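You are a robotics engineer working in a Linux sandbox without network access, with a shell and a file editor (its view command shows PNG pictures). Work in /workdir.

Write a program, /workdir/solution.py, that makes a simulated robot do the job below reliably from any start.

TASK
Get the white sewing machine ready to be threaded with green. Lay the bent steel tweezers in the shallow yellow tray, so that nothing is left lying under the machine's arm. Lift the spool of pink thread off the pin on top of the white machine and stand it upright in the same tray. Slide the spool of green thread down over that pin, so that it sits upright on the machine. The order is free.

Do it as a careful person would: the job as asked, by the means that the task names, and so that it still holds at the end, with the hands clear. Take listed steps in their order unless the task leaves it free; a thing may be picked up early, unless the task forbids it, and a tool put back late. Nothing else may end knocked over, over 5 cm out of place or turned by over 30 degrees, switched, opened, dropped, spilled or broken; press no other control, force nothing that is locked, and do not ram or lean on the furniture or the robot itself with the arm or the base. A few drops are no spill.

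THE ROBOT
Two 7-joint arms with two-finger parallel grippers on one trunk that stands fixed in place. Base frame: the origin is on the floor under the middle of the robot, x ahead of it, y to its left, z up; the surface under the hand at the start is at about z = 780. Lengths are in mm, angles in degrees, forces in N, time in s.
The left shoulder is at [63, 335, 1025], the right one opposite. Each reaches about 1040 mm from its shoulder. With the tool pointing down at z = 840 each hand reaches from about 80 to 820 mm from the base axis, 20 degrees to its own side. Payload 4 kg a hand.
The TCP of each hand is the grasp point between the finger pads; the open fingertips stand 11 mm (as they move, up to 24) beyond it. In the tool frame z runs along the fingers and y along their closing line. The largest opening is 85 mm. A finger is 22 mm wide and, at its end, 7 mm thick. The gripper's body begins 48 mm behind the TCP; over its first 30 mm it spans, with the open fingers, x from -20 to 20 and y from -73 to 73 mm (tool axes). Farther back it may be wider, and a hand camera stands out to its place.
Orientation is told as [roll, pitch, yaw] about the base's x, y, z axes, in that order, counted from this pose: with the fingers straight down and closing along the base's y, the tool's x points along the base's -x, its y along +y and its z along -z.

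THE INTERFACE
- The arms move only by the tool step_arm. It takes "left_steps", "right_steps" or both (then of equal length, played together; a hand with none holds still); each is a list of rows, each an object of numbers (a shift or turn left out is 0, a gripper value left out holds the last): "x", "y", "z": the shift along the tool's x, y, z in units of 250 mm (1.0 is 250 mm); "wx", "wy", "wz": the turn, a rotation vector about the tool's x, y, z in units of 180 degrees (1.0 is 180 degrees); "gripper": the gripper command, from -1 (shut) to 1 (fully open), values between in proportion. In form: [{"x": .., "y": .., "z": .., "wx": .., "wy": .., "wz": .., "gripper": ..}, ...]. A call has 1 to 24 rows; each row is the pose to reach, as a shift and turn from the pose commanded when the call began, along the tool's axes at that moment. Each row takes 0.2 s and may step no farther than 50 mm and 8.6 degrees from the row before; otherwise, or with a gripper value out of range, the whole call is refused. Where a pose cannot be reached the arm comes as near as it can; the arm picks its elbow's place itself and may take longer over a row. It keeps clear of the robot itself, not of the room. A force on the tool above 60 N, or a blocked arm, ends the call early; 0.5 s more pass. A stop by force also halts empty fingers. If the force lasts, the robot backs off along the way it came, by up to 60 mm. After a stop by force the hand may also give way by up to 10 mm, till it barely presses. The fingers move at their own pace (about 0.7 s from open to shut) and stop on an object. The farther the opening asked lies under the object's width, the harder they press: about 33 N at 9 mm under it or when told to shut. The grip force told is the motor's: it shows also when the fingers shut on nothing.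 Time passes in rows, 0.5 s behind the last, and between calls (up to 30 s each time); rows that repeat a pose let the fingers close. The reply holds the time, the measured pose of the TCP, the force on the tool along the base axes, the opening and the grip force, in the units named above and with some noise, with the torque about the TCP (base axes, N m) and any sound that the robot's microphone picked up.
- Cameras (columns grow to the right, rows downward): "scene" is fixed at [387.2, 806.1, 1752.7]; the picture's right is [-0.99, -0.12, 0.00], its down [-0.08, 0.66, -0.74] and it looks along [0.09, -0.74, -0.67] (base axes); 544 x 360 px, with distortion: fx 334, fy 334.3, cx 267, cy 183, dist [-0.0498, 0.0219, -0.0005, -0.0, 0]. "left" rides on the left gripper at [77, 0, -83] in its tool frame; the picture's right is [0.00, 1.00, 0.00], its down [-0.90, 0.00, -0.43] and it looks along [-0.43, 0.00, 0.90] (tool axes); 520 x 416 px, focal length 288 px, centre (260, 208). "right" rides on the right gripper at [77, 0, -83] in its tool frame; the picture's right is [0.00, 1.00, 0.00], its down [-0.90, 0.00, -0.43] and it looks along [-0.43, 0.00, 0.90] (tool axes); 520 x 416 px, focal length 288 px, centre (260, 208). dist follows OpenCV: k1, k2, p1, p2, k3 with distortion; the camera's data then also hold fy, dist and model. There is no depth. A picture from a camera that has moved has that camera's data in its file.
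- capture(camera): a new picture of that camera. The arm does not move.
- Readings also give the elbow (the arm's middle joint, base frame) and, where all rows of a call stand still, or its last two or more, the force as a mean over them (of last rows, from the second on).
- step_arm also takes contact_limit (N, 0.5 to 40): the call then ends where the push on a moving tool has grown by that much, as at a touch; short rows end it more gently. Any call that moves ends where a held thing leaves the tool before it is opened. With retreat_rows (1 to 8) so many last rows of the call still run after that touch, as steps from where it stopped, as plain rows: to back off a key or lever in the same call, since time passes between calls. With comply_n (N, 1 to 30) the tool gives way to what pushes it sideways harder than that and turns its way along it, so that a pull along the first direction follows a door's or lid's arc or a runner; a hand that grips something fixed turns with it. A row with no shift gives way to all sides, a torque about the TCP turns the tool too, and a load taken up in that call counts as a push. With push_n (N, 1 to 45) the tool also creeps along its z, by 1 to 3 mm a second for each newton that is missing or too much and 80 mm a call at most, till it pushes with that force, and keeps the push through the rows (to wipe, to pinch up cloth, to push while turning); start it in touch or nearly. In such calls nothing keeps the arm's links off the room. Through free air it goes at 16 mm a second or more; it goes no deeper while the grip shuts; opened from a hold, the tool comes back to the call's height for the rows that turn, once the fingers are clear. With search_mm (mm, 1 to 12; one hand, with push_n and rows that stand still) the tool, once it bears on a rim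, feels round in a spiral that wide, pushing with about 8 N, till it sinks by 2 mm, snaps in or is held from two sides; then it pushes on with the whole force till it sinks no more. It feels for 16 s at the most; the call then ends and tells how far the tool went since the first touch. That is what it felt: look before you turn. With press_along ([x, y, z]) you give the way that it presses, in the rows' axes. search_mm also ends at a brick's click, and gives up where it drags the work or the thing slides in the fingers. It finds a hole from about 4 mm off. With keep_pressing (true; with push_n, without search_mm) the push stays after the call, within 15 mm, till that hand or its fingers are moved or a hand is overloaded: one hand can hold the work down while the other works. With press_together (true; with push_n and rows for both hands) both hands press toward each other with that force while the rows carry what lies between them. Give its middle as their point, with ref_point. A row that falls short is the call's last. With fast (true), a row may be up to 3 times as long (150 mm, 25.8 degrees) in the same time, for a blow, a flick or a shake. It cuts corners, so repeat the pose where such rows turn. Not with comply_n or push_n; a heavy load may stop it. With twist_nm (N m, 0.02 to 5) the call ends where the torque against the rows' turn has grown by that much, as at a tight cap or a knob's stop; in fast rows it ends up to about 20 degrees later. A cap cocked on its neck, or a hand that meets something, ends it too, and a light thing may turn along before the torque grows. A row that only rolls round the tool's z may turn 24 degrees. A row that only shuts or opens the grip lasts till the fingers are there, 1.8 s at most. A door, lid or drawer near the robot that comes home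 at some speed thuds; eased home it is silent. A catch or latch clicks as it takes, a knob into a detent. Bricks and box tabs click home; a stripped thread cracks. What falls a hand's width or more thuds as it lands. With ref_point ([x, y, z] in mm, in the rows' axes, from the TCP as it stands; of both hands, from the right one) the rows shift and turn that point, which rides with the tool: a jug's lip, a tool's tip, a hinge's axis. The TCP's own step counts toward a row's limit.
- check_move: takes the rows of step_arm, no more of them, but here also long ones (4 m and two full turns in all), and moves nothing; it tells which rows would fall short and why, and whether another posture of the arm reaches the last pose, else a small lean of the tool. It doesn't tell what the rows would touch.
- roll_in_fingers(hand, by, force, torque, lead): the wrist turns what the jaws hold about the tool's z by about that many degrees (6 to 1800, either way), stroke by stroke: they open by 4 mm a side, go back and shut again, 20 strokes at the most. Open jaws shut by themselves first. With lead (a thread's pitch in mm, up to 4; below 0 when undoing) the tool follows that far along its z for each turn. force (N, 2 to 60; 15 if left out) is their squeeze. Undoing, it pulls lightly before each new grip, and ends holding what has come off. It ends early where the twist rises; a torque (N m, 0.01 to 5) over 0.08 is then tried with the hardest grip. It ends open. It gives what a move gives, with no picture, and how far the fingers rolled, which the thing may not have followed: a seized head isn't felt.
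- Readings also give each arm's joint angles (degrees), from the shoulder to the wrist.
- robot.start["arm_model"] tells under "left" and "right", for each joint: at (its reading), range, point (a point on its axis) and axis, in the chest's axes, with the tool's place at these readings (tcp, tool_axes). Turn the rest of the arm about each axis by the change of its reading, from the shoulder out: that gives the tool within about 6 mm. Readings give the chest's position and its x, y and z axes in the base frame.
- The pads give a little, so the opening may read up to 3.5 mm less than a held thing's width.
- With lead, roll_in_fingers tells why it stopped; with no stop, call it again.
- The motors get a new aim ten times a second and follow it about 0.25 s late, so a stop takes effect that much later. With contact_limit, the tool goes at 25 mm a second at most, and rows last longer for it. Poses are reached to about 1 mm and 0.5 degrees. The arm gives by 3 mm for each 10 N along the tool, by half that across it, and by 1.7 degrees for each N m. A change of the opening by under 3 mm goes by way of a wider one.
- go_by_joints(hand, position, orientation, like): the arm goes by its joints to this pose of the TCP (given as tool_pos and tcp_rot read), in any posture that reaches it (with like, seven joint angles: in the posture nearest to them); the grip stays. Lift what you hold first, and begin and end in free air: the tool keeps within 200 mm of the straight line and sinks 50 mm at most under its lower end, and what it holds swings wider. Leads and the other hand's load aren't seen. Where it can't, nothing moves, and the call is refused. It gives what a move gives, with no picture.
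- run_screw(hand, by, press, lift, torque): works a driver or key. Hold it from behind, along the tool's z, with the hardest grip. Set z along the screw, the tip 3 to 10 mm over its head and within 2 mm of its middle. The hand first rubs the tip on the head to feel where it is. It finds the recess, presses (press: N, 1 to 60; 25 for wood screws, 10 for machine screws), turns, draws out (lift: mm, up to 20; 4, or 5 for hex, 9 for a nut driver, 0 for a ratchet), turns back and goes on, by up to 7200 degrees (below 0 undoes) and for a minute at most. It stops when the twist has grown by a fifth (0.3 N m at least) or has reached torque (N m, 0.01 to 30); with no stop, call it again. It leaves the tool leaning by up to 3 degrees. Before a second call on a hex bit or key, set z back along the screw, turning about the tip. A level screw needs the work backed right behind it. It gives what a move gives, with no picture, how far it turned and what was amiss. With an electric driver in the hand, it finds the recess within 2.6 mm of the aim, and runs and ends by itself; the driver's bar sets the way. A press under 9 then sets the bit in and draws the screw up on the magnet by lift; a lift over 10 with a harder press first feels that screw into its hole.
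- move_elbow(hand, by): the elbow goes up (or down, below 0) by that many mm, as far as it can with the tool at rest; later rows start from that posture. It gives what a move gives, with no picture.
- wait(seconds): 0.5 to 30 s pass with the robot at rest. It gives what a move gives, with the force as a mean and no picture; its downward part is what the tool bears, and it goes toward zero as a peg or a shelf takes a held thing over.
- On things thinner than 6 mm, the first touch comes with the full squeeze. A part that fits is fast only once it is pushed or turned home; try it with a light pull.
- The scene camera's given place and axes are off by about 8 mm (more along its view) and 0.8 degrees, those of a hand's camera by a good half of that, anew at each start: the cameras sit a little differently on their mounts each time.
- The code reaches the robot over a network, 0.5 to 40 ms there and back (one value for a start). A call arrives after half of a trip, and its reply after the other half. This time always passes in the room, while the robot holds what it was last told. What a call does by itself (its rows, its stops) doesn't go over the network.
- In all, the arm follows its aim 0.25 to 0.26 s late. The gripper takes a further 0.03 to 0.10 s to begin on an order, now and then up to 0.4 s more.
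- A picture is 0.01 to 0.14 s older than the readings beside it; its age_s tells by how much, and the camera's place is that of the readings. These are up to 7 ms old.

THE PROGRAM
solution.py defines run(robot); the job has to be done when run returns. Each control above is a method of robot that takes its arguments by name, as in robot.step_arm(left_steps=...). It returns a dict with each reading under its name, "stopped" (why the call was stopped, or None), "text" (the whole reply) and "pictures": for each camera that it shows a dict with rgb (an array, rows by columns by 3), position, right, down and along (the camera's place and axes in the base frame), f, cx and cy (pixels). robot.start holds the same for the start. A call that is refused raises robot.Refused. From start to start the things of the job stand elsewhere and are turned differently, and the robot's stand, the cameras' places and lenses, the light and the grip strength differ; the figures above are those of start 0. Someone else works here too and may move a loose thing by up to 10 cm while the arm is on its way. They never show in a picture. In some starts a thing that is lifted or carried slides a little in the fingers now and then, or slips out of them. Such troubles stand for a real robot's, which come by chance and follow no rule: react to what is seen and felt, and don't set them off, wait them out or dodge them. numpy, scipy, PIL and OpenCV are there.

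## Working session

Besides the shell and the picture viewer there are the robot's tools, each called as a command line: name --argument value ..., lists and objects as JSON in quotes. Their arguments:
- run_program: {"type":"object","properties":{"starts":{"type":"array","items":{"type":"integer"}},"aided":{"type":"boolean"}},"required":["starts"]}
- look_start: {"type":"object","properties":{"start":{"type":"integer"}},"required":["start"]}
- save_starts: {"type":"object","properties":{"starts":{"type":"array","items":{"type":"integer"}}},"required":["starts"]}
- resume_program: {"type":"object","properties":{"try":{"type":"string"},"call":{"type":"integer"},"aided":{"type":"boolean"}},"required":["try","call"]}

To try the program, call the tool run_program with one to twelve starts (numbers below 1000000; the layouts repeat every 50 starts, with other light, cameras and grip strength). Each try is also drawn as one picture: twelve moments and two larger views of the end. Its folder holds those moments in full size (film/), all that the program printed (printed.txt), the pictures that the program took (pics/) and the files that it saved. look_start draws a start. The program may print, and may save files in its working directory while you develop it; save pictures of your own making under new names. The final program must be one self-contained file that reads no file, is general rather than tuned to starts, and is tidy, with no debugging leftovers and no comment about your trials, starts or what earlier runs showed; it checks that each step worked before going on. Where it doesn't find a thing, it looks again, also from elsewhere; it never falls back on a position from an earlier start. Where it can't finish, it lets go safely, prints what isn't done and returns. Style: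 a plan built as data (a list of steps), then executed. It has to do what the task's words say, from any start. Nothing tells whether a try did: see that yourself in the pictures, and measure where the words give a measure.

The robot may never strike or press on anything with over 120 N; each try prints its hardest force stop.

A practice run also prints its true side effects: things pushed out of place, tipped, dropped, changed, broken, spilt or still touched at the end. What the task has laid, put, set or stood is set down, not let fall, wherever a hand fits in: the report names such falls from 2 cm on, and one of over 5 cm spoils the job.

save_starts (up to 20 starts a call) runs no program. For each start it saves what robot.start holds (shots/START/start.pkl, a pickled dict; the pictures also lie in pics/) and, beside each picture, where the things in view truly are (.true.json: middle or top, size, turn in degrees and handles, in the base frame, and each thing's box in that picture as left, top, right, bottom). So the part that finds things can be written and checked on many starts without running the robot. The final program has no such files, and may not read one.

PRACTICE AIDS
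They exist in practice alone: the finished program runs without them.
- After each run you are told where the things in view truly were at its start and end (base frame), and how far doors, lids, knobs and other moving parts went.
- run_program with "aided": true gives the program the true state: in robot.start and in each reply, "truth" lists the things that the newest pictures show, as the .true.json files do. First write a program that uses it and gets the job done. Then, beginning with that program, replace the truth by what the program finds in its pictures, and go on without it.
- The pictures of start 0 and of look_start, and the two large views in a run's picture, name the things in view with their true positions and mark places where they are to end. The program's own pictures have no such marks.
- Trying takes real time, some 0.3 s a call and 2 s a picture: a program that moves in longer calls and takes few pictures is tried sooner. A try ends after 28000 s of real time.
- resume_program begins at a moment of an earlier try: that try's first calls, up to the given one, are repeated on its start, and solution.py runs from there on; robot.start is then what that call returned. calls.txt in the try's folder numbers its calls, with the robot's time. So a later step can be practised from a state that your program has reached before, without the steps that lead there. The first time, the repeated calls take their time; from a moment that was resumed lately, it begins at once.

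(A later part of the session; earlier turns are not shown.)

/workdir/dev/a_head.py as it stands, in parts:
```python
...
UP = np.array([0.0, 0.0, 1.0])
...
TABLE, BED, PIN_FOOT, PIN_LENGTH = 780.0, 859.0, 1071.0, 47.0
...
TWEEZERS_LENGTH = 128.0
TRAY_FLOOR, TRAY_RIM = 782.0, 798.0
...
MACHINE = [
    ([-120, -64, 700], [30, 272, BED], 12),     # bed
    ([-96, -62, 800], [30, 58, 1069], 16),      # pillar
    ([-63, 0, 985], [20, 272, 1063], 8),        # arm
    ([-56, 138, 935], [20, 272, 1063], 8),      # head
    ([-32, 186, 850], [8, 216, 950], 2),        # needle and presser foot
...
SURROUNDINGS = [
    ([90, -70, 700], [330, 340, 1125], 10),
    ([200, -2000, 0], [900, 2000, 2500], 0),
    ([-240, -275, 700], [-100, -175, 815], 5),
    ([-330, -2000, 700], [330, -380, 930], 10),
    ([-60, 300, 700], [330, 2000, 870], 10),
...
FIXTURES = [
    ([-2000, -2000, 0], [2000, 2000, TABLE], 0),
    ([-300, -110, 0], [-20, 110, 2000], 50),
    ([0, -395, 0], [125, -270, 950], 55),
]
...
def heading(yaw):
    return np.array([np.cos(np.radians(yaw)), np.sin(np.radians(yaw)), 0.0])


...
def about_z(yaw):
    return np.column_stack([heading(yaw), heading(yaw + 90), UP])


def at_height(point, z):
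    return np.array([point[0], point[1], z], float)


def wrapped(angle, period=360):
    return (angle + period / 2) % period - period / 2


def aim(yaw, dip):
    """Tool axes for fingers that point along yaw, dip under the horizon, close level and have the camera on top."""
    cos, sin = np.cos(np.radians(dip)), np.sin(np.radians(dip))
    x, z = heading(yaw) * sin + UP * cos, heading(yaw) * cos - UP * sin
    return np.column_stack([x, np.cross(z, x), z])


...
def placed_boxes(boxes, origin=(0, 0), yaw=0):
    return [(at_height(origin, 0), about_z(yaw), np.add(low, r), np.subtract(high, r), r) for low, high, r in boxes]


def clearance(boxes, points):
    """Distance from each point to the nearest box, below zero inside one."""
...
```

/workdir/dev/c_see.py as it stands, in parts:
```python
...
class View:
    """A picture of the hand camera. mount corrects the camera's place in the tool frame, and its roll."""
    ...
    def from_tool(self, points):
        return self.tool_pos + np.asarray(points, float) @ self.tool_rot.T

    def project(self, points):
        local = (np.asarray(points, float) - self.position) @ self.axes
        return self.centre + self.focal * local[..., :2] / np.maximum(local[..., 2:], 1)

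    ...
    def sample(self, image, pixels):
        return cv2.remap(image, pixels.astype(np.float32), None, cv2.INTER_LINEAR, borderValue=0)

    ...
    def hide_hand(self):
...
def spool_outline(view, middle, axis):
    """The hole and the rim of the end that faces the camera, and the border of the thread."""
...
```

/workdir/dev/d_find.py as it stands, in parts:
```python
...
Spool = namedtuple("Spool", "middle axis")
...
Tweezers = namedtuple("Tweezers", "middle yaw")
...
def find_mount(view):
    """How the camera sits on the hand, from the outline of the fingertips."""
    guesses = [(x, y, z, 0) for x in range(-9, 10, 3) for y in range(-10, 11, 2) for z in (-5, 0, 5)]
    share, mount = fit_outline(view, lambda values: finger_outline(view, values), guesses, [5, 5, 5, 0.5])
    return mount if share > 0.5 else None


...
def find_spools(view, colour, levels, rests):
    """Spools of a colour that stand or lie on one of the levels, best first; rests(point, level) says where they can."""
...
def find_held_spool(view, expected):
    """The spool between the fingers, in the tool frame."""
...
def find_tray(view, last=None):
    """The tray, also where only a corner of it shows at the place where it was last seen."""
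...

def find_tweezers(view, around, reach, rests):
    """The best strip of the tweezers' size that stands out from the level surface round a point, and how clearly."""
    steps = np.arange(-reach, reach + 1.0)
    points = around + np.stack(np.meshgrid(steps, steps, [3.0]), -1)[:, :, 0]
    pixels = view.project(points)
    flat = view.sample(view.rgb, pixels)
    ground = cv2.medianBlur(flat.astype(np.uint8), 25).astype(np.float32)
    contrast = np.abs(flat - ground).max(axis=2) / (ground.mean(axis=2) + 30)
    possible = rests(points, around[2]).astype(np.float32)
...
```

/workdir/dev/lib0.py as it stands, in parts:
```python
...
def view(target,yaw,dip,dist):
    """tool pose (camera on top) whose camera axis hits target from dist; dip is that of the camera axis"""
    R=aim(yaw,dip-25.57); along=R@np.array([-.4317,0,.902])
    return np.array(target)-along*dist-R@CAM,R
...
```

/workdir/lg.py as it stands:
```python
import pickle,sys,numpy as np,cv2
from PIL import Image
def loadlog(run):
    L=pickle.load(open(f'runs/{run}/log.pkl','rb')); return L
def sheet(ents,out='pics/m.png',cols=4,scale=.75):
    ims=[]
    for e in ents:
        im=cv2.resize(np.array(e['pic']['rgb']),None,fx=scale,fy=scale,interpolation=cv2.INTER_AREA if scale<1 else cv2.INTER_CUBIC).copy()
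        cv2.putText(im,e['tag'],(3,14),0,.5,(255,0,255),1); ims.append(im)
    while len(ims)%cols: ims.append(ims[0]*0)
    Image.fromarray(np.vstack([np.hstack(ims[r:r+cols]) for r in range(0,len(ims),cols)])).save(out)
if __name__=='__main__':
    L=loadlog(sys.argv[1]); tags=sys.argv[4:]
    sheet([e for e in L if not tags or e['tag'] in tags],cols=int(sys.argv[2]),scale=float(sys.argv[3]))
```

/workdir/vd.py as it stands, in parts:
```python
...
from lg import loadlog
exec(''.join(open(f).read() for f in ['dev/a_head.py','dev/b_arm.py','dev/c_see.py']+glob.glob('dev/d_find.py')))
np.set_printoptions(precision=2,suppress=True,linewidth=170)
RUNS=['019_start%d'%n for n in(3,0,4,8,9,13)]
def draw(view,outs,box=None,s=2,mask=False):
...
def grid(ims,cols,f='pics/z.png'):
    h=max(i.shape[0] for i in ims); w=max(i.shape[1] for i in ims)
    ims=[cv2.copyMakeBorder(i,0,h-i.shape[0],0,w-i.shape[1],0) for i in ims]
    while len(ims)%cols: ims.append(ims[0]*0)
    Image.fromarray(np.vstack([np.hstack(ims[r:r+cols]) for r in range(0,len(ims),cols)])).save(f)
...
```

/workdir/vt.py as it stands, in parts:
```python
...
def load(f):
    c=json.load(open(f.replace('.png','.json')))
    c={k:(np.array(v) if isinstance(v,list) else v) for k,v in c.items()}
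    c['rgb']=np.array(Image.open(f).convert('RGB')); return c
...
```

View /workdir/pics/z.png

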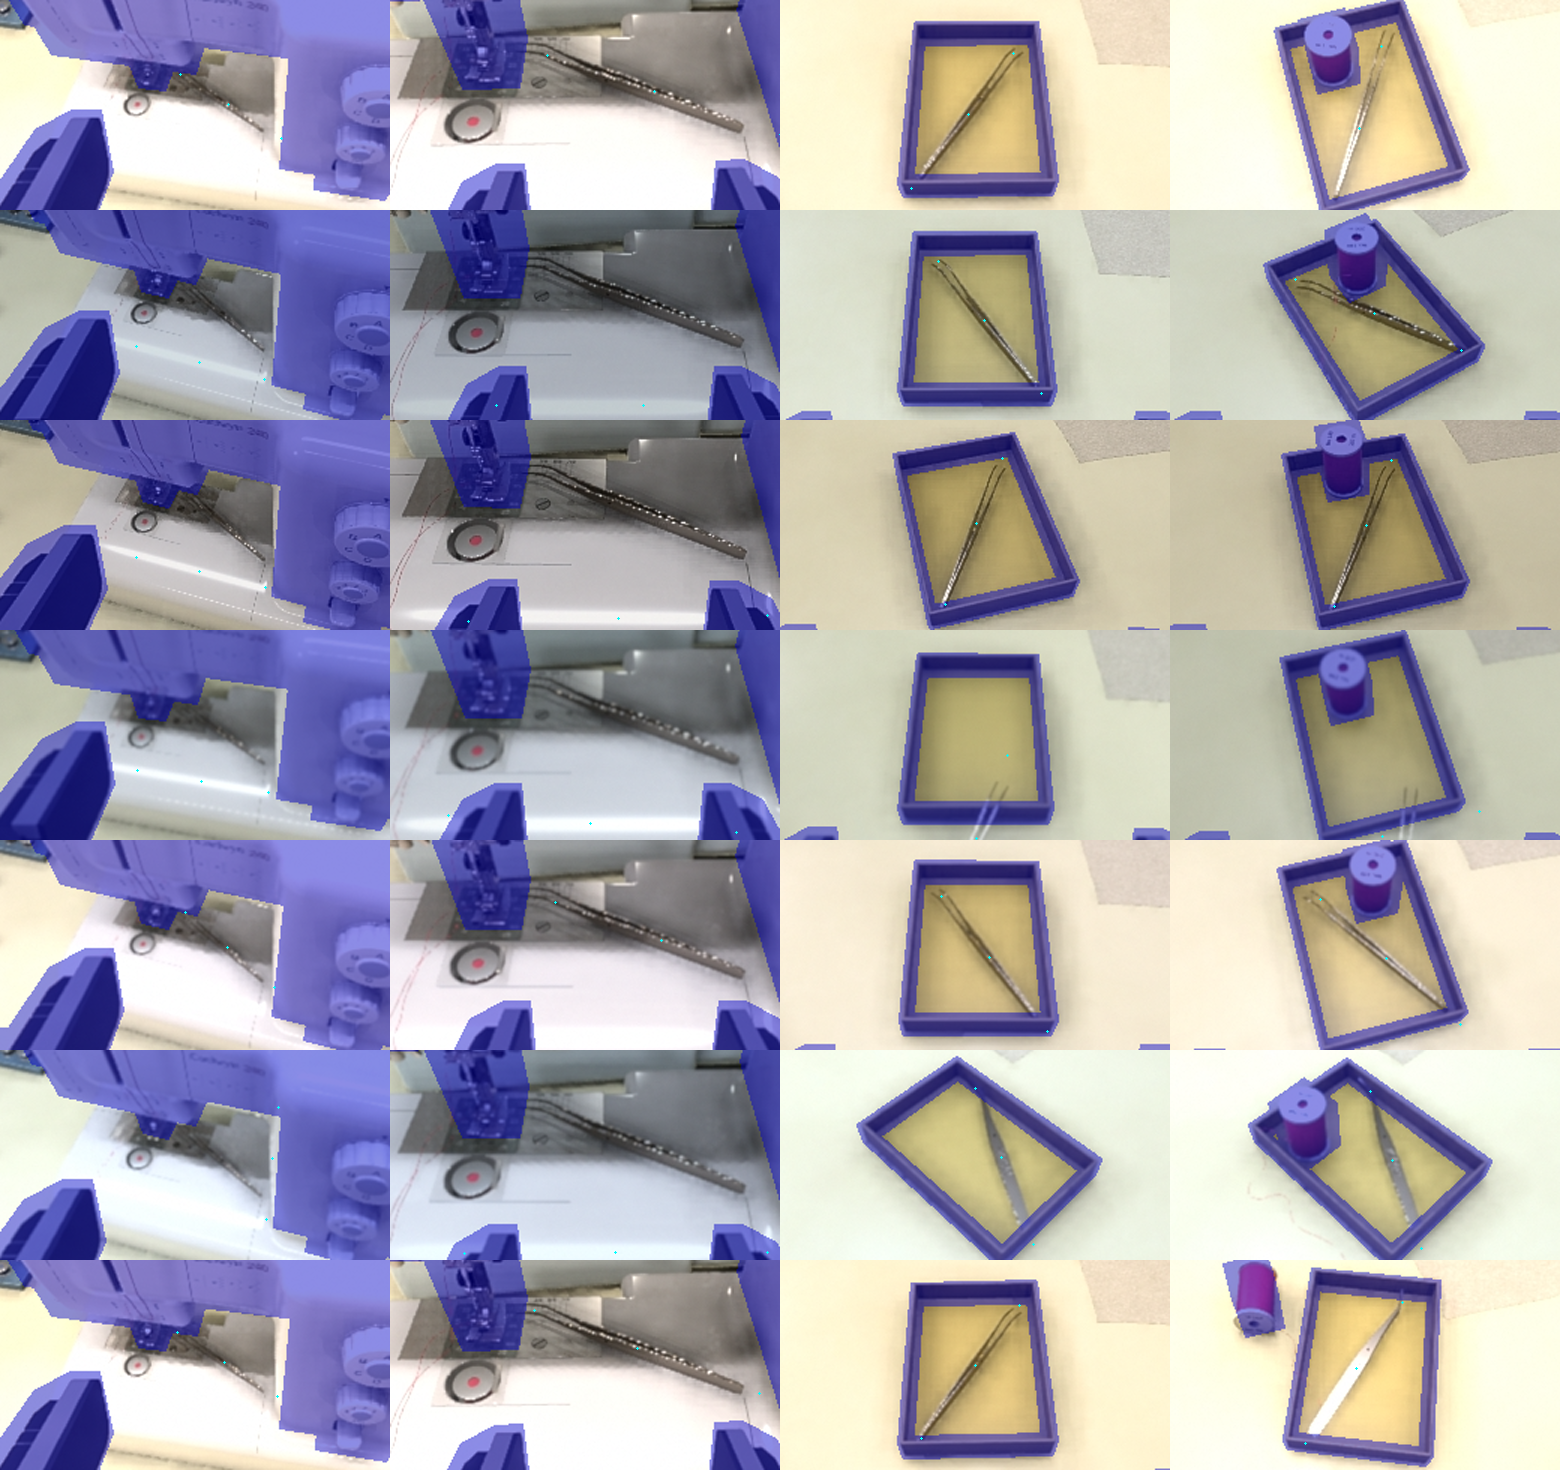

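```bash
cd /workdir && python3 - <<'E'
import re
s=open('dev/a_head.py').read()
s+='''def hidden(boxes, eye, points):
    """Whether a box stands between the eye and each point."""
    blocked = np.zeros(points.shape[:-1], bool)
    for origin, axes, low, high, rounding in boxes:
        start, way = (eye - origin) @ axes, (points - eye) @ axes + 1e-9
        one, other = (low - rounding - start) / way, (high + rounding - start) / way
        enter, leave = np.minimum(one, other).max(-1), np.maximum(one, other).min(-1)
        blocked |= (enter < leave) & (enter < 1) & (leave > 0)
    return blocked


'''
open('dev/a_head.py','w').write(s)
s=open('dev/d_find.py').read()
i=s.index('def find_tweezers')
s=s[:i]+'''def handle_end(strength, seen):
    """Where along a row the blunt end of the tweezers fits best, and how well."""
    length = int(TWEEZERS_LENGTH)
    body = np.percentile(strength[seen], 75)
    gain = np.where(seen, np.minimum(strength / body, 1) - 0.4, 0)
    weights = np.r_[np.full(8, -3.0), np.full(8, 3.0), np.ones(length - 38), np.full(30, 0.5), np.full(8, -0.5)]
    fits = np.correlate(gain, weights, "valid")
    return fits.max(), fits.argmax() + 8


def find_tweezers(view, around, reach, rests, boxes):
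    """The strip of the tweezers' size that stands out most from the level surface round a point, and how clearly."""
    steps = np.arange(-reach, reach + 1.0)
    points = around + np.stack(np.meshgrid(steps, steps, [4.0]), -1)[:, :, 0]
    pixels = view.project(points)
    flat = view.sample(view.rgb, pixels)
    ground = cv2.medianBlur(flat.astype(np.uint8), 25).astype(np.float32)
    darker = (ground - flat) / (ground.mean(axis=2, keepdims=True) + 30)
    contrast = np.maximum(darker, 0 if around[2] == BED else -darker).max(axis=2)
    possible = rests(points, around[2])
    seen = (view.sample(view.clear, pixels) > 0.99) & (ground.max(axis=2) > 45) & ~hidden(boxes, view.position, points)
    marks = seen * possible * contrast ** 2 / (contrast ** 2 + 0.1 ** 2)
    layers = np.dstack([marks, seen, possible]).astype(np.float32)
    half, best = int(TWEEZERS_LENGTH / 2), (0,)
    for yaw in np.arange(0, 180, 1.5):
        mark, see, can = cv2.split(cv2.warpAffine(layers, cv2.getRotationMatrix2D((reach, reach), yaw, 1), marks.shape))
        band = cv2.blur(mark, (1, 9))
        ridge = band - np.maximum(np.roll(band, 10, 0), np.roll(band, -10, 0))
        quarter = cv2.blur(np.minimum(ridge, 0.45), (half // 2 + 1, 3))
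        first, second, third, fourth = (np.roll(quarter, shift * half // 4, 1) for shift in (-3, -1, 1, 3))
        score = (first + second + third + fourth) / 4 + 0.5 * np.minimum(second, third) + 0.1 * cv2.blur(ridge, (half + 1, 1))
        score *= (cv2.blur(see, (2 * half + 1, 9)) > 0.6) & (cv2.blur(can, (2 * half + 1, 1)) > 0.85)
        row, column = np.unravel_index(score.argmax(), score.shape)
        if score[row, column] > best[0]:
            near = np.arange(column - half - 45, column + half + 46)
            best = float(score[row, column]), yaw, row, column, ridge[row].take(near, mode="clip"), see[row].take(near, mode="clip") > 0.9
    if not best[0]:
        return 0, None
    score, yaw, row, column, strength, seen = best
    (_, end), sign = max((handle_end(strength[::sign], seen[::sign]), sign) for sign in (1, -1))
    middle = around + about_z(yaw) @ [column - reach + sign * (end - 45), row - reach, 0]
    return score, Tweezers(middle, yaw if sign > 0 else yaw - 180)
'''
open('dev/d_find.py','w').write(s)
E
cat > tv2.py <<'E'
from vd import *
import time,sys
cv2.setNumThreads(1)
runs=sys.argv[1:] or RUNS+['012_start3']
ims=[]
WALLS=[([s*63-2.5,-46,700],[s*63+2.5,46,TRAY_RIM],0) for s in(1,-1)]+[([-66,s*43-2.5,700],[66,s*43+2.5,TRAY_RIM],0) for s in(1,-1)]
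for r in runs:
    L=loadlog(r); e=[e for e in L if e['tag']=='twdone'][0]; m=find_mount(View(e['pic'],e['gap'],np.zeros(4)))
    pin=np.array([o['top'] for o in L[0]['truth'] if o['name']=='front machine spool pin'][0]); out=[]
    fixed=placed_boxes(FIXTURES)+placed_boxes(MACHINE+SURROUNDINGS,pin)
    def rests(p,l):
        p=p*[1,1,0]; d=p-pin
        return (clearance(fixed,p+UP*(l-10))<0)&(clearance(fixed,p+UP*(l+8))>0)&(d[...,0]>-515)&(d[...,0]<80)&(d[...,1]<560)
    for e in L:
        if e['tag'] not in('v1','pretw','twdone','pinkdone','pretray2','table'): continue
        v=View(e['pic'],e['gap'],m); v.hide_hand(); boxes=list(fixed)
        tw=[o for o in e['truth'] if o['name']=='bent tweezers']
        t=time.time()
        if e['tag'] in('v1','pretw','twout'):
            around=at_height(pin+[-45,160,0],BED); reach=130
        else:
            tr=find_tray(v)
            if tr is None: continue
            for c in('pink','green'):
                for s in find_spools(v,c,[TABLE],lambda p,l:True): boxes+=placed_boxes([([-15,-15,700],[15,15,826],0)],s.middle)
            around=tr.middle; reach=150; boxes+=placed_boxes(WALLS,tr.middle,tr.yaw)
        sc,f=find_tweezers(v,around,reach,rests,boxes)
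        s='%s %.2f'%(e['tag'],sc)
        if tw and f and sc>.15:
            d=about_z(tw[0]['yaw']).T@(f.middle-tw[0]['centre']); s+=' %s %d'%(np.round(d[:2]),wrapped(f.yaw-tw[0]['yaw'],360))
        out.append(s)
        if e['tag'] in('v1','pretw','twdone','pinkdone'):
            c=v.project(around).astype(int)
            ims.append(draw(v,[v.project(f.middle+UP*4+heading(f.yaw)*np.array([-64,-60,0,64])[:,None])] if f else [],box=(c[0]-130,c[1]-60,260,140),s=1.5))
    print(r,' | '.join(out),'%.2fs'%(time.time()-t))
grid(ims,4)
E
python3 tv2.py
```

```text
019_start3 table 0.46 [ 22. 374.] 118 | v1 0.36 [-33.  -1.] -179 | pretw 0.39 [78. -7.] 29 | twdone 0.65 [-21.   4.] -179 | pretray2 0.64 [-8.  3.] -179 | pinkdone 0.61 [-12.   3.] 0 3.06s
019_start0 table 0.32 [ 30. 330.] -62 | v1 0.39 [-42.  -0.] -179 | pretw 0.48 [-3.  1.] 0 | twdone 0.64 [-5.  1.] 179 | pretray2 0.66 [-8.  0.] -179 | pinkdone 0.60 [-31.   0.] -179 5.29s
019_start4 table 0.42 [ 34. 331.] -62 | v1 0.39 [78. 45.] 32 | pretw 0.38 [-3.  0.] 0 | twdone 0.64 [-13.   0.] 0 | pretray2 0.65 [-15.   0.] -179 | pinkdone 0.60 [-11.   1.] 0 4.82s
019_start8 table 0.30 [ 16. 369.] 118 | v1 0.39 [54. 30.] 34 | pretw 0.39 [ 59. -16.] -153 | twdone 0.54 [-29.  -1.] -175 | pretray2 0.33 [72. 65.] 24 | pinkdone 0.38 [29. 29.] 114 2.91s
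019_start9 table 0.33 [ 32. 334.] -62 | v1 0.39 [52. 30.] 32 | pretw 0.32 [ 58. -17.] -153 | twdone 0.63 [-13.   3.] -2 | pretray2 0.63 [-9.  3.] 0 | pinkdone 0.58 [-21.   3.] 178 2.78s
019_start13 table 0.29 [ 73. 426.] 28 | v1 0.34 [-40.   5.] -179 | pretw 0.46 [-4.  4.] 0 | twdone 0.60 [-13.   2.] 0 | pretray2 0.61 [-48.   3.] 179 | pinkdone 0.57 [-13.   2.] 0 3.45s
012_start3 table 0.46 [ 22. 373.] 118 | v1 0.38 [-33.  -1.] -179 | pretw 0.40 [79. -7.] 29 | twdone 0.65 [-2.  5.] -179 | pretray2 0.62 [-6.  4.] 0 | pinkdone 0.68 [-17.   1.] 0 3.26s
```

```bash
cd /workdir && cat > tv3.py <<'E'
from vd import *
import sys
cv2.setNumThreads(1)
WALLS=[([s*63-2.5,-46,700],[s*63+2.5,46,TRAY_RIM],0) for s in(1,-1)]+[([-66,s*43-2.5,700],[66,s*43+2.5,TRAY_RIM],0) for s in(1,-1)]
def cases(runs,tags):
  for r in runs:
    L=loadlog(r); e=[e for e in L if e['tag']=='twdone'][0]; m=find_mount(View(e['pic'],e['gap'],np.zeros(4)))
    pin=np.array([o['top'] for o in L[0]['truth'] if o['name']=='front machine spool pin'][0])
    for e in L:
        if e['tag'] not in tags: continue
        v=View(e['pic'],e['gap'],m); v.hide_hand(); boxes=[]
        tw=[o for o in e['truth'] if o['name']=='bent tweezers']
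        if e['tag'] in('v1','pretw','twout'): around=at_height(pin+[-45,160,0],BED)
        else:
            tr=find_tray(v)
            if tr is None: continue
            for c in('pink','green'):
                for s in find_spools(v,c,[TABLE],lambda p,l:True): boxes+=placed_boxes([([-15,-15,700],[15,15,826],0)],s.middle)
            around=tr.middle; boxes+=placed_boxes(WALLS,tr.middle,tr.yaw)
        yield dict(run=r,tag=e['tag'],pic=e['pic'],gap=e['gap'],mount=m,pin=pin,around=around,boxes=boxes,tw=tw[0] if tw else None)
if __name__=='__main__':
    pickle.dump(list(cases(RUNS+['012_start3'],('v1','pretw','twout','twdone','pinkdone','pretray2','table'))),open('twcases.pkl','wb'))
E
python3 tv3.py; cat > tv4.py <<'E'
from vd import *
C=pickle.load(open('twcases.pkl','rb')); ims=[]
for c in C:
    if c['tag'] not in('pretw','twdone') or c['run']=='012_start3': continue
    view=View(c['pic'],c['gap'],c['mount']); view.hide_hand(); pin=c['pin']; around=c['around']; reach=125
    fixed=placed_boxes(FIXTURES)+placed_boxes(MACHINE+SURROUNDINGS,pin); boxes=fixed+c['boxes']
    def rests(p,l):
        p=p*[1,1,0]; d=p-pin
        return (clearance(fixed,p+UP*(l-10))<0)&(clearance(fixed,p+UP*(l+8))>0)&(d[...,0]>-515)&(d[...,0]<80)&(d[...,1]<560)
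    steps = np.arange(-reach, reach + 1.0)
    points = around + np.stack(np.meshgrid(steps, steps, [4.0]), -1)[:, :, 0]
    pixels = view.project(points)
    flat = view.sample(view.rgb, pixels)
    ground = cv2.medianBlur(flat.astype(np.uint8), 25).astype(np.float32)
    darker = (ground - flat) / (ground.mean(axis=2, keepdims=True) + 30)
    contrast = np.maximum(darker, 0 if around[2] == BED else -darker).max(axis=2)
    possible = rests(points, around[2])
    seen = (view.sample(view.clear, pixels) > 0.99) & (ground.max(axis=2) > 45) & ~hidden(boxes, view.position, points)
    marks = contrast ** 2 / (contrast ** 2 + 0.1 ** 2)
    m=np.dstack([marks*255,marks*255*seen,np.maximum(marks*255*seen*possible,80*~possible)]).astype(np.uint8)
    f=flat.astype(np.uint8).copy()
    t=c['tw']
    for s in(-64,64):
        p=np.array(t['centre'])+heading(t['yaw'])*s-around+reach
        for im in (f,m): cv2.circle(im,(int(p[0]),int(p[1])),2,(0,255,0),-1)
    ims+=[f,m]
grid(ims,6)
E
python3 tv4.py
```

```text
(no output)
```

View /workdir/pics/z.png

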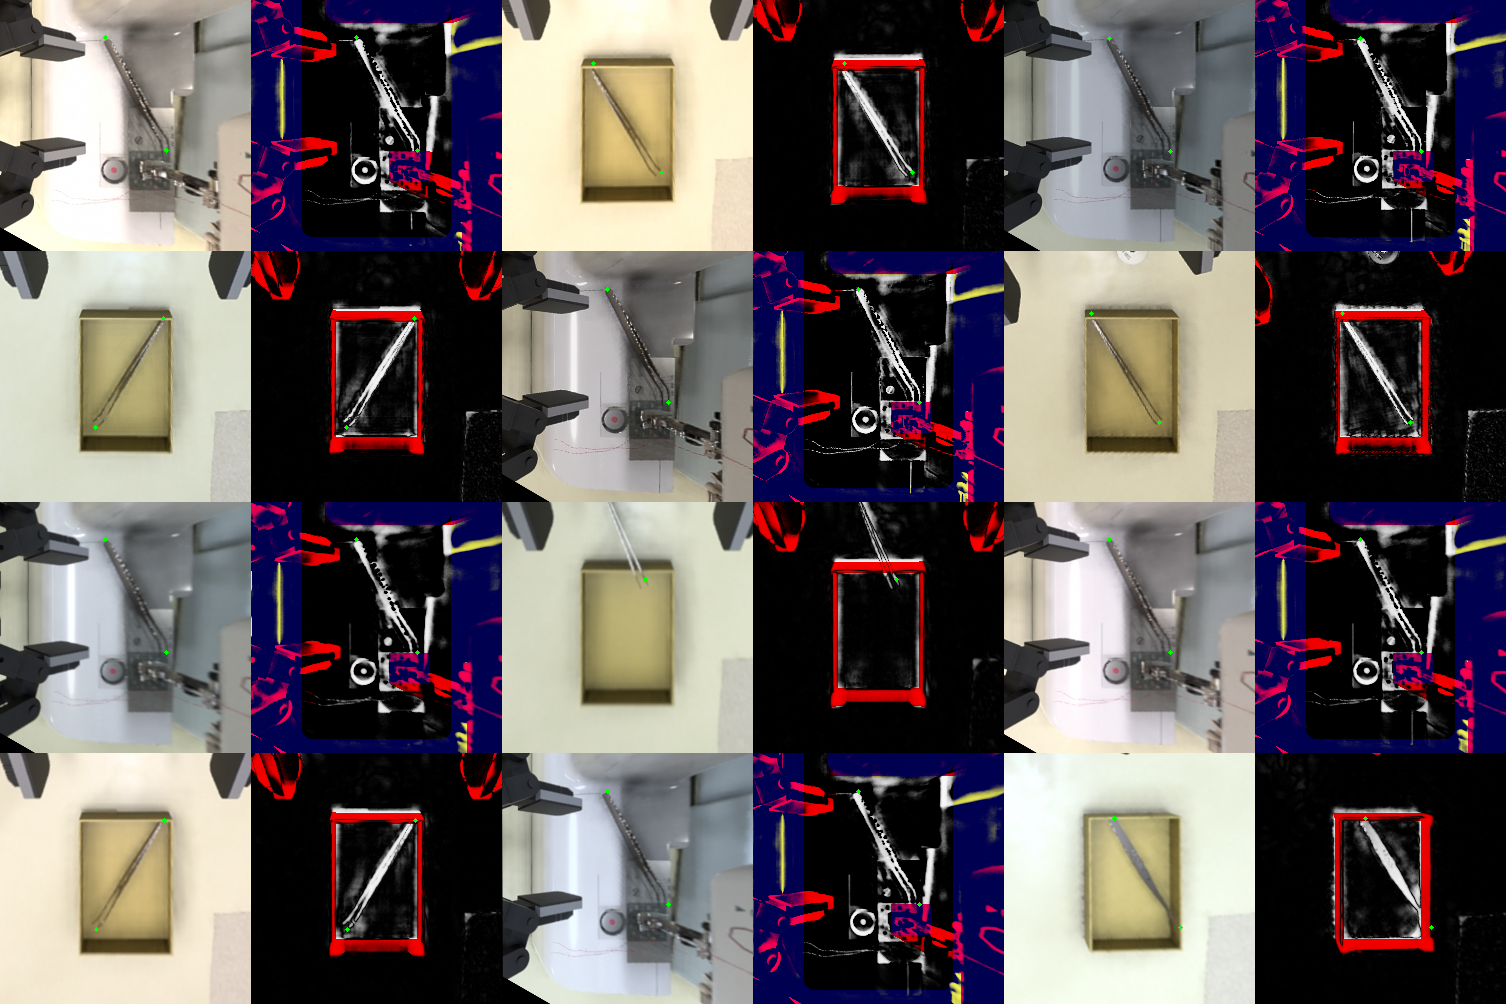

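```bash
cd /workdir && python3 - <<'E'
s=open('dev/a_head.py').read()
s=s.replace("([-120, -64, 700], [30, 272, BED], 12),     # bed","([-120, -64, 700], [10, 272, BED], 12),     # bed").replace("([-96, -62, 800], [30, 58, 1069], 16),      # pillar","([-96, -62, 700], [30, 58, 1069], 16),      # pillar")
open('dev/a_head.py','w').write(s)
s=open('dev/d_find.py').read()
i=s.index('def handle_end')
s=s[:i]+'''def surface_marks(view, points, possible, boxes):
    """Seen from straight above: how much each point of a level grid stands out from the ground, and which are in view."""
    pixels = view.project(points)
    flat = view.sample(view.rgb, pixels)
    ground = cv2.medianBlur(flat.astype(np.uint8), 25).astype(np.float32)
    darker = (ground - flat) / (ground.mean(axis=2, keepdims=True) + 30)
    on_white = points[0, 0, 2] > BED
    contrast = np.maximum(darker, 0 if on_white else -darker).max(axis=2)
    seen = possible & (view.sample(view.clear, pixels) > 0.99) & (ground.max(axis=2) > 45)
    seen[seen] = ~hidden(boxes, view.position, points[seen]) & ~hidden(boxes, view.position, points[seen] - 3.5 * UP)
    seen = cv2.erode(seen.astype(np.float32), np.ones((5, 5)))
    return seen * contrast ** 2 / (contrast ** 2 + 0.1 ** 2), seen


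def find_tweezers(view, around, reach, rests, boxes):
    """The strip of the tweezers' size that stands out most from the level surface round a point, and how clearly."""
    steps = np.arange(-reach, reach + 1.0)
    points = around + np.stack(np.meshgrid(steps, steps, [4.0]), -1)[:, :, 0]
    possible = rests(points, around[2])
    layers = np.dstack([*surface_marks(view, points, possible, boxes), possible]).astype(np.float32)
    half, best = int(TWEEZERS_LENGTH / 2), (0,)
    for yaw in np.arange(0, 180, 1.5):
        mark, seen, can = cv2.split(cv2.warpAffine(layers, cv2.getRotationMatrix2D((reach, reach), yaw, 1), possible.shape))
        band = cv2.blur(mark, (1, 9))
        ridge = band - np.maximum(np.roll(band, 10, 0), np.roll(band, -10, 0))
        quarter = cv2.blur(np.minimum(ridge, 0.45), (half // 2 + 1, 3))
        first, second, third, fourth = (np.roll(quarter, shift * half // 4, 1) for shift in (-3, -1, 1, 3))
        score = (first + second + third + fourth) / 4 + 0.5 * np.minimum(second, third) + 0.2 * cv2.blur(ridge, (2 * half + 1, 1))
        score *= (cv2.blur(seen, (2 * half + 1, 9)) > 0.6) & (cv2.blur(can, (2 * half + 1, 1)) > 0.9)
        row, column = np.unravel_index(score.argmax(), score.shape)
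        if score[row, column] > best[0]:
            best = float(score[row, column]), yaw, row, column, mark, seen
    if not best[0]:
        return 0, None
    score, yaw, row, column, mark, seen = best
    mark, seen = (cv2.getRectSubPix(image, (2 * half + 81, 25), (float(column), float(row))) for image in (mark, seen))
    mark = cv2.blur(mark, (3, 1))
    presence = mark[7:18].max(axis=0) - np.maximum(mark[:4].mean(axis=0), mark[-4:].mean(axis=0))
    fits = np.correlate((presence - 0.35) * seen[10:15].min(axis=0), np.ones(2 * half + 1), "valid")
    shift = np.flatnonzero(fits > fits.max() - 0.7).mean() - 40
    return score, Tweezers(around + about_z(yaw) @ [column + shift - reach, row - reach, 0], yaw)
'''
open('dev/d_find.py','w').write(s)
E
cat > tv2.py <<'E'
from vd import *
import time,sys
cv2.setNumThreads(1)
C=pickle.load(open('twcases.pkl','rb')); ims=[]; last=None
for c in C:
    if c['tag'] in('v1',): continue
    v=View(c['pic'],c['gap'],c['mount']); v.hide_hand(); pin=c['pin']; around=c['around']
    fixed=placed_boxes(FIXTURES)+placed_boxes(MACHINE+SURROUNDINGS,pin); boxes=fixed+c['boxes']
    def rests(p,l):
        p=p*[1,1,0]; d=p-pin
        return (clearance(fixed,p+UP*(l-15))<-8)&(clearance(fixed,p+UP*(l+8))>0)&(d[...,0]>-510)&(d[...,0]<80)&(d[...,1]<560)
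    t=time.time(); sc,f=find_tweezers(v,around,130 if around[2]==BED else 160,rests,boxes); t=time.time()-t
    s='%s %.2f'%(c['tag'],sc); tw=c['tw']
    if tw and f and sc>.15:
        d=about_z(tw['yaw']).T@(f.middle-tw['centre']); s+=' %s %d'%(np.round(d[:2]),wrapped(f.yaw-tw['yaw'],180))
    if c['run']!=last: print('\n'+c['run'],'%.1fs'%t,end=' ')
    last=c['run']; print(s,end=' | ')
E
python3 tv2.py
```

```text
019_start3 2.7s table 0.27 [ 29. 356.] -62 | pretw 0.40 [0. 0.] 0 | twout 0.17 [197.  92.] 14 | twdone 0.67 [-4.  4.] 0 | pretray2 0.65 [-5.  3.] 0 | pinkdone 0.63 [7. 3.] 0 | 
019_start0 2.8s table 0.14 | pretw 0.57 [-2.  1.] 0 | twout 0.19 [166.  90.] -86 | twdone 0.66 [-4.  1.] 0 | pretray2 0.68 [-6.  0.] 0 | pinkdone 0.66 [7. 1.] 0 | 
019_start4 2.8s table 0.25 [ 23. 348.] -62 | pretw 0.45 [-2. -0.] 0 | twout 0.13 | twdone 0.66 [13.  0.] 0 | pretray2 0.67 [-5.  1.] 0 | pinkdone 0.63 [11.  2.] 0 | 
019_start8 2.8s table 0.12 | pretw 0.39 [-1.  1.] -2 | twout 0.21 [167.  96.] -89 | twdone 0.58 [-16.   1.] 3 | pretray2 0.23 [-14.  27.] -16 | pinkdone 0.38 [-74.   0.] 0 | 
019_start9 2.8s table 0.13 | pretw 0.38 [-1.  1.] 0 | twout 0.26 [171.  89.] 89 | twdone 0.65 [-11.   3.] -2 | pretray2 0.66 [-4.  3.] 0 | pinkdone 0.60 [-12.   3.] -2 | 
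019_start13 2.8s table 0.18 [ 65. 420.] 26 | pretw 0.51 [-1.  3.] 0 | twout 0.24 [169.  92.] -87 | twdone 0.60 [-2.  2.] 0 | pretray2 0.61 [-9.  2.] 0 | pinkdone 0.58 [-6.  2.] -2 | 
012_start3 2.4s table 0.28 [ 28. 356.] -62 | pretw 0.41 [0. 0.] -2 | twout 0.17 [198.  88.] 13 | twdone 0.68 [-2.  5.] 0 | pretray2 0.63 [-1.  4.] 0 | pinkdone 0.71 [-11.   1.] 0 | 
```

```bash
cd /workdir
cat > tv5.py <<'E'
from vd import *
import time,sys,os
cv2.setNumThreads(1)
if not os.path.exists('heldcases.pkl'):
    C=[]
    for r in RUNS+['012_start3']:
        L=loadlog(r); e=[e for e in L if e['tag']=='twdone'][0]; m=find_mount(View(e['pic'],e['gap'],np.zeros(4)))
        for e in L:
            if 20<e['gap']<30:
                o=min([o for o in e['truth'] if o['name']=='thread spool'],key=lambda o:np.linalg.norm(o['centre']-e['pose'][0]))
                C.append(dict(run=r,tag=e['tag'],pic=e['pic'],gap=e['gap'],mount=m,o=o))
    pickle.dump(C,open('heldcases.pkl','wb'))
C=pickle.load(open('heldcases.pkl','rb')); ims=[]; last=None; E=[]
for c in C:
    v=View(c['pic'],c['gap'],c['mount']); o=c['o']
    t=time.time(); h=find_held_spool(v,Spool(np.array([-6.,0,9]),aim(0,30).T@UP)); t=time.time()-t
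    if c['run']!=last: print('\n'+c['run'],'%.1fs'%t,end=' ')
    last=c['run']
    if h is None: print(c['tag'],'MISS',end=' | '); out=[]
    else:
        a=v.tool_rot@h.axis; d=v.tool_rot.T@(v.from_tool(h.middle)-o['centre']); E.append(d)
        print(c['tag'],np.round(d,1),'%.1f/%d'%(np.degrees(np.arccos(min(1,a[2]))),o['tilt']),end=' | '); out=[spool_outline(v,v.from_tool(h.middle),a)]
    if c['tag'] in('pinkheld','pinbare','overtray2','greenheld','prepin','down') and c['run']!='012_start3': ims.append(draw(v,out,box=(195,220,130,150),s=2))
print('\nmean',np.mean(E,0),'sd',np.std(E,0))
grid(ims,6)
E
python3 tv5.py
```

```text
019_start3 0.5s pinkheld [-1.1  0.7  2.7] 0.8/0 | pinbare [-0.3  0.4  2.2] 0.0/0 | pretray2 [-1.6  0.5  1.4] 14.5/14 | overtray2 [-1.   0.8  1.7] 0.4/0 | greenheld [-1.   1.2  1. ] 0.0/0 | prepin [-0.8  0.2  1.7] 0.5/0 | overpin [-0.8  0.1  1.7] 0.0/0 | down [-1.3  0.4  2.5] 0.9/0 | 
019_start0 0.6s pinkheld [-1.4 -0.6  2.7] 0.6/0 | pinbare [-1.  -0.2  2.6] 0.7/0 | pretray2 [-0.6  1.   1.5] 3.1/2 | overtray2 [-0.7  0.9  2.1] 1.0/0 | greenheld [-1.1  0.7  1. ] 1.4/0 | prepin [-0.9 -0.3  1.6] 0.5/0 | overpin [-0.8 -0.2  1.4] 2.6/0 | down [-1.  -0.3  2.2] 1.1/0 | 
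019_start4 0.6s pinkheld [-0.8 -0.1  2.2] 0.3/0 | pinbare MISS | pretray2 MISS | overtray2 MISS | greenheld [-1.1  0.2  0.9] 1.4/0 | prepin [-0.6 -0.6  1.8] 0.4/0 | overpin [-0.9  0.1  1.3] 1.7/0 | down [-1.  -0.8  1.5] 1.1/0 | 
019_start8 0.5s pinkheld [-1.1 -0.2  2.4] 0.0/0 | pinbare [-0.7  0.   2. ] 0.0/0 | pretray2 [-1.6 -0.1  1.8] 14.2/14 | overtray2 [-1.5  0.9  2. ] 0.0/0 | greenheld [-0.9  0.6  2. ] 0.9/0 | prepin [-1.3  0.3  1.3] 3.9/5 | overpin [-0.7  0.4  1.3] 2.7/5 | down [-0.7  0.  -4.1] 5.3/5 | 
019_start9 0.6s pinkheld [-1.6  0.4  0.8] 1.1/1 | pinbare [-1.9  0.4  0.5] 0.8/1 | pretray2 [-1.  -0.4  1.2] 14.1/13 | overtray2 [-2.1 -0.6  1.8] 0.6/1 | greenheld [-1.8 -0.8  1.4] 0.9/0 | prepin [-1.3  0.   0.3] 2.2/3 | overpin [-1.4 -0.2  0.7] 2.1/3 | down [-1.9  0.6  0.6] 2.4/3 | 
019_start13 0.6s pinkheld [-2.3 -0.1  1.2] 0.9/0 | pinbare [-1.3  0.5  0.9] 0.8/0 | pretray2 [-1.7  0.5  0.7] 9.4/8 | overtray2 [-1.9  0.1  0.1] 0.6/1 | greenheld [-1.8 -0.6  0.4] 1.4/0 | prepin [-1.3 -0.1  0.7] 0.7/2 | overpin [-1.6  0.4  0.3] 1.2/2 | down [-0.3  0.5 -3.8] 5.2/2 | 
012_start3 0.6s pinkheld [-1.6  0.5  3.1] 0.6/0 | pinbare [-1.1  0.3  2.9] 0.8/0 | pretray2 [-1.4  0.8  2.3] 14.8/15 | overtray2 [-1.4  0.9  3. ] 0.0/0 | greenheld [-2.1  1.3  2.5] 0.4/0 | prepin [-1.3  0.4  2.9] 0.4/0 | overpin [-1.6  0.1  3.1] 0.9/0 | down [-1.   0.4  2.2] 0.9/0 | 
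mean [-1.23  0.22  1.44] sd [0.45 0.49 1.33]
```

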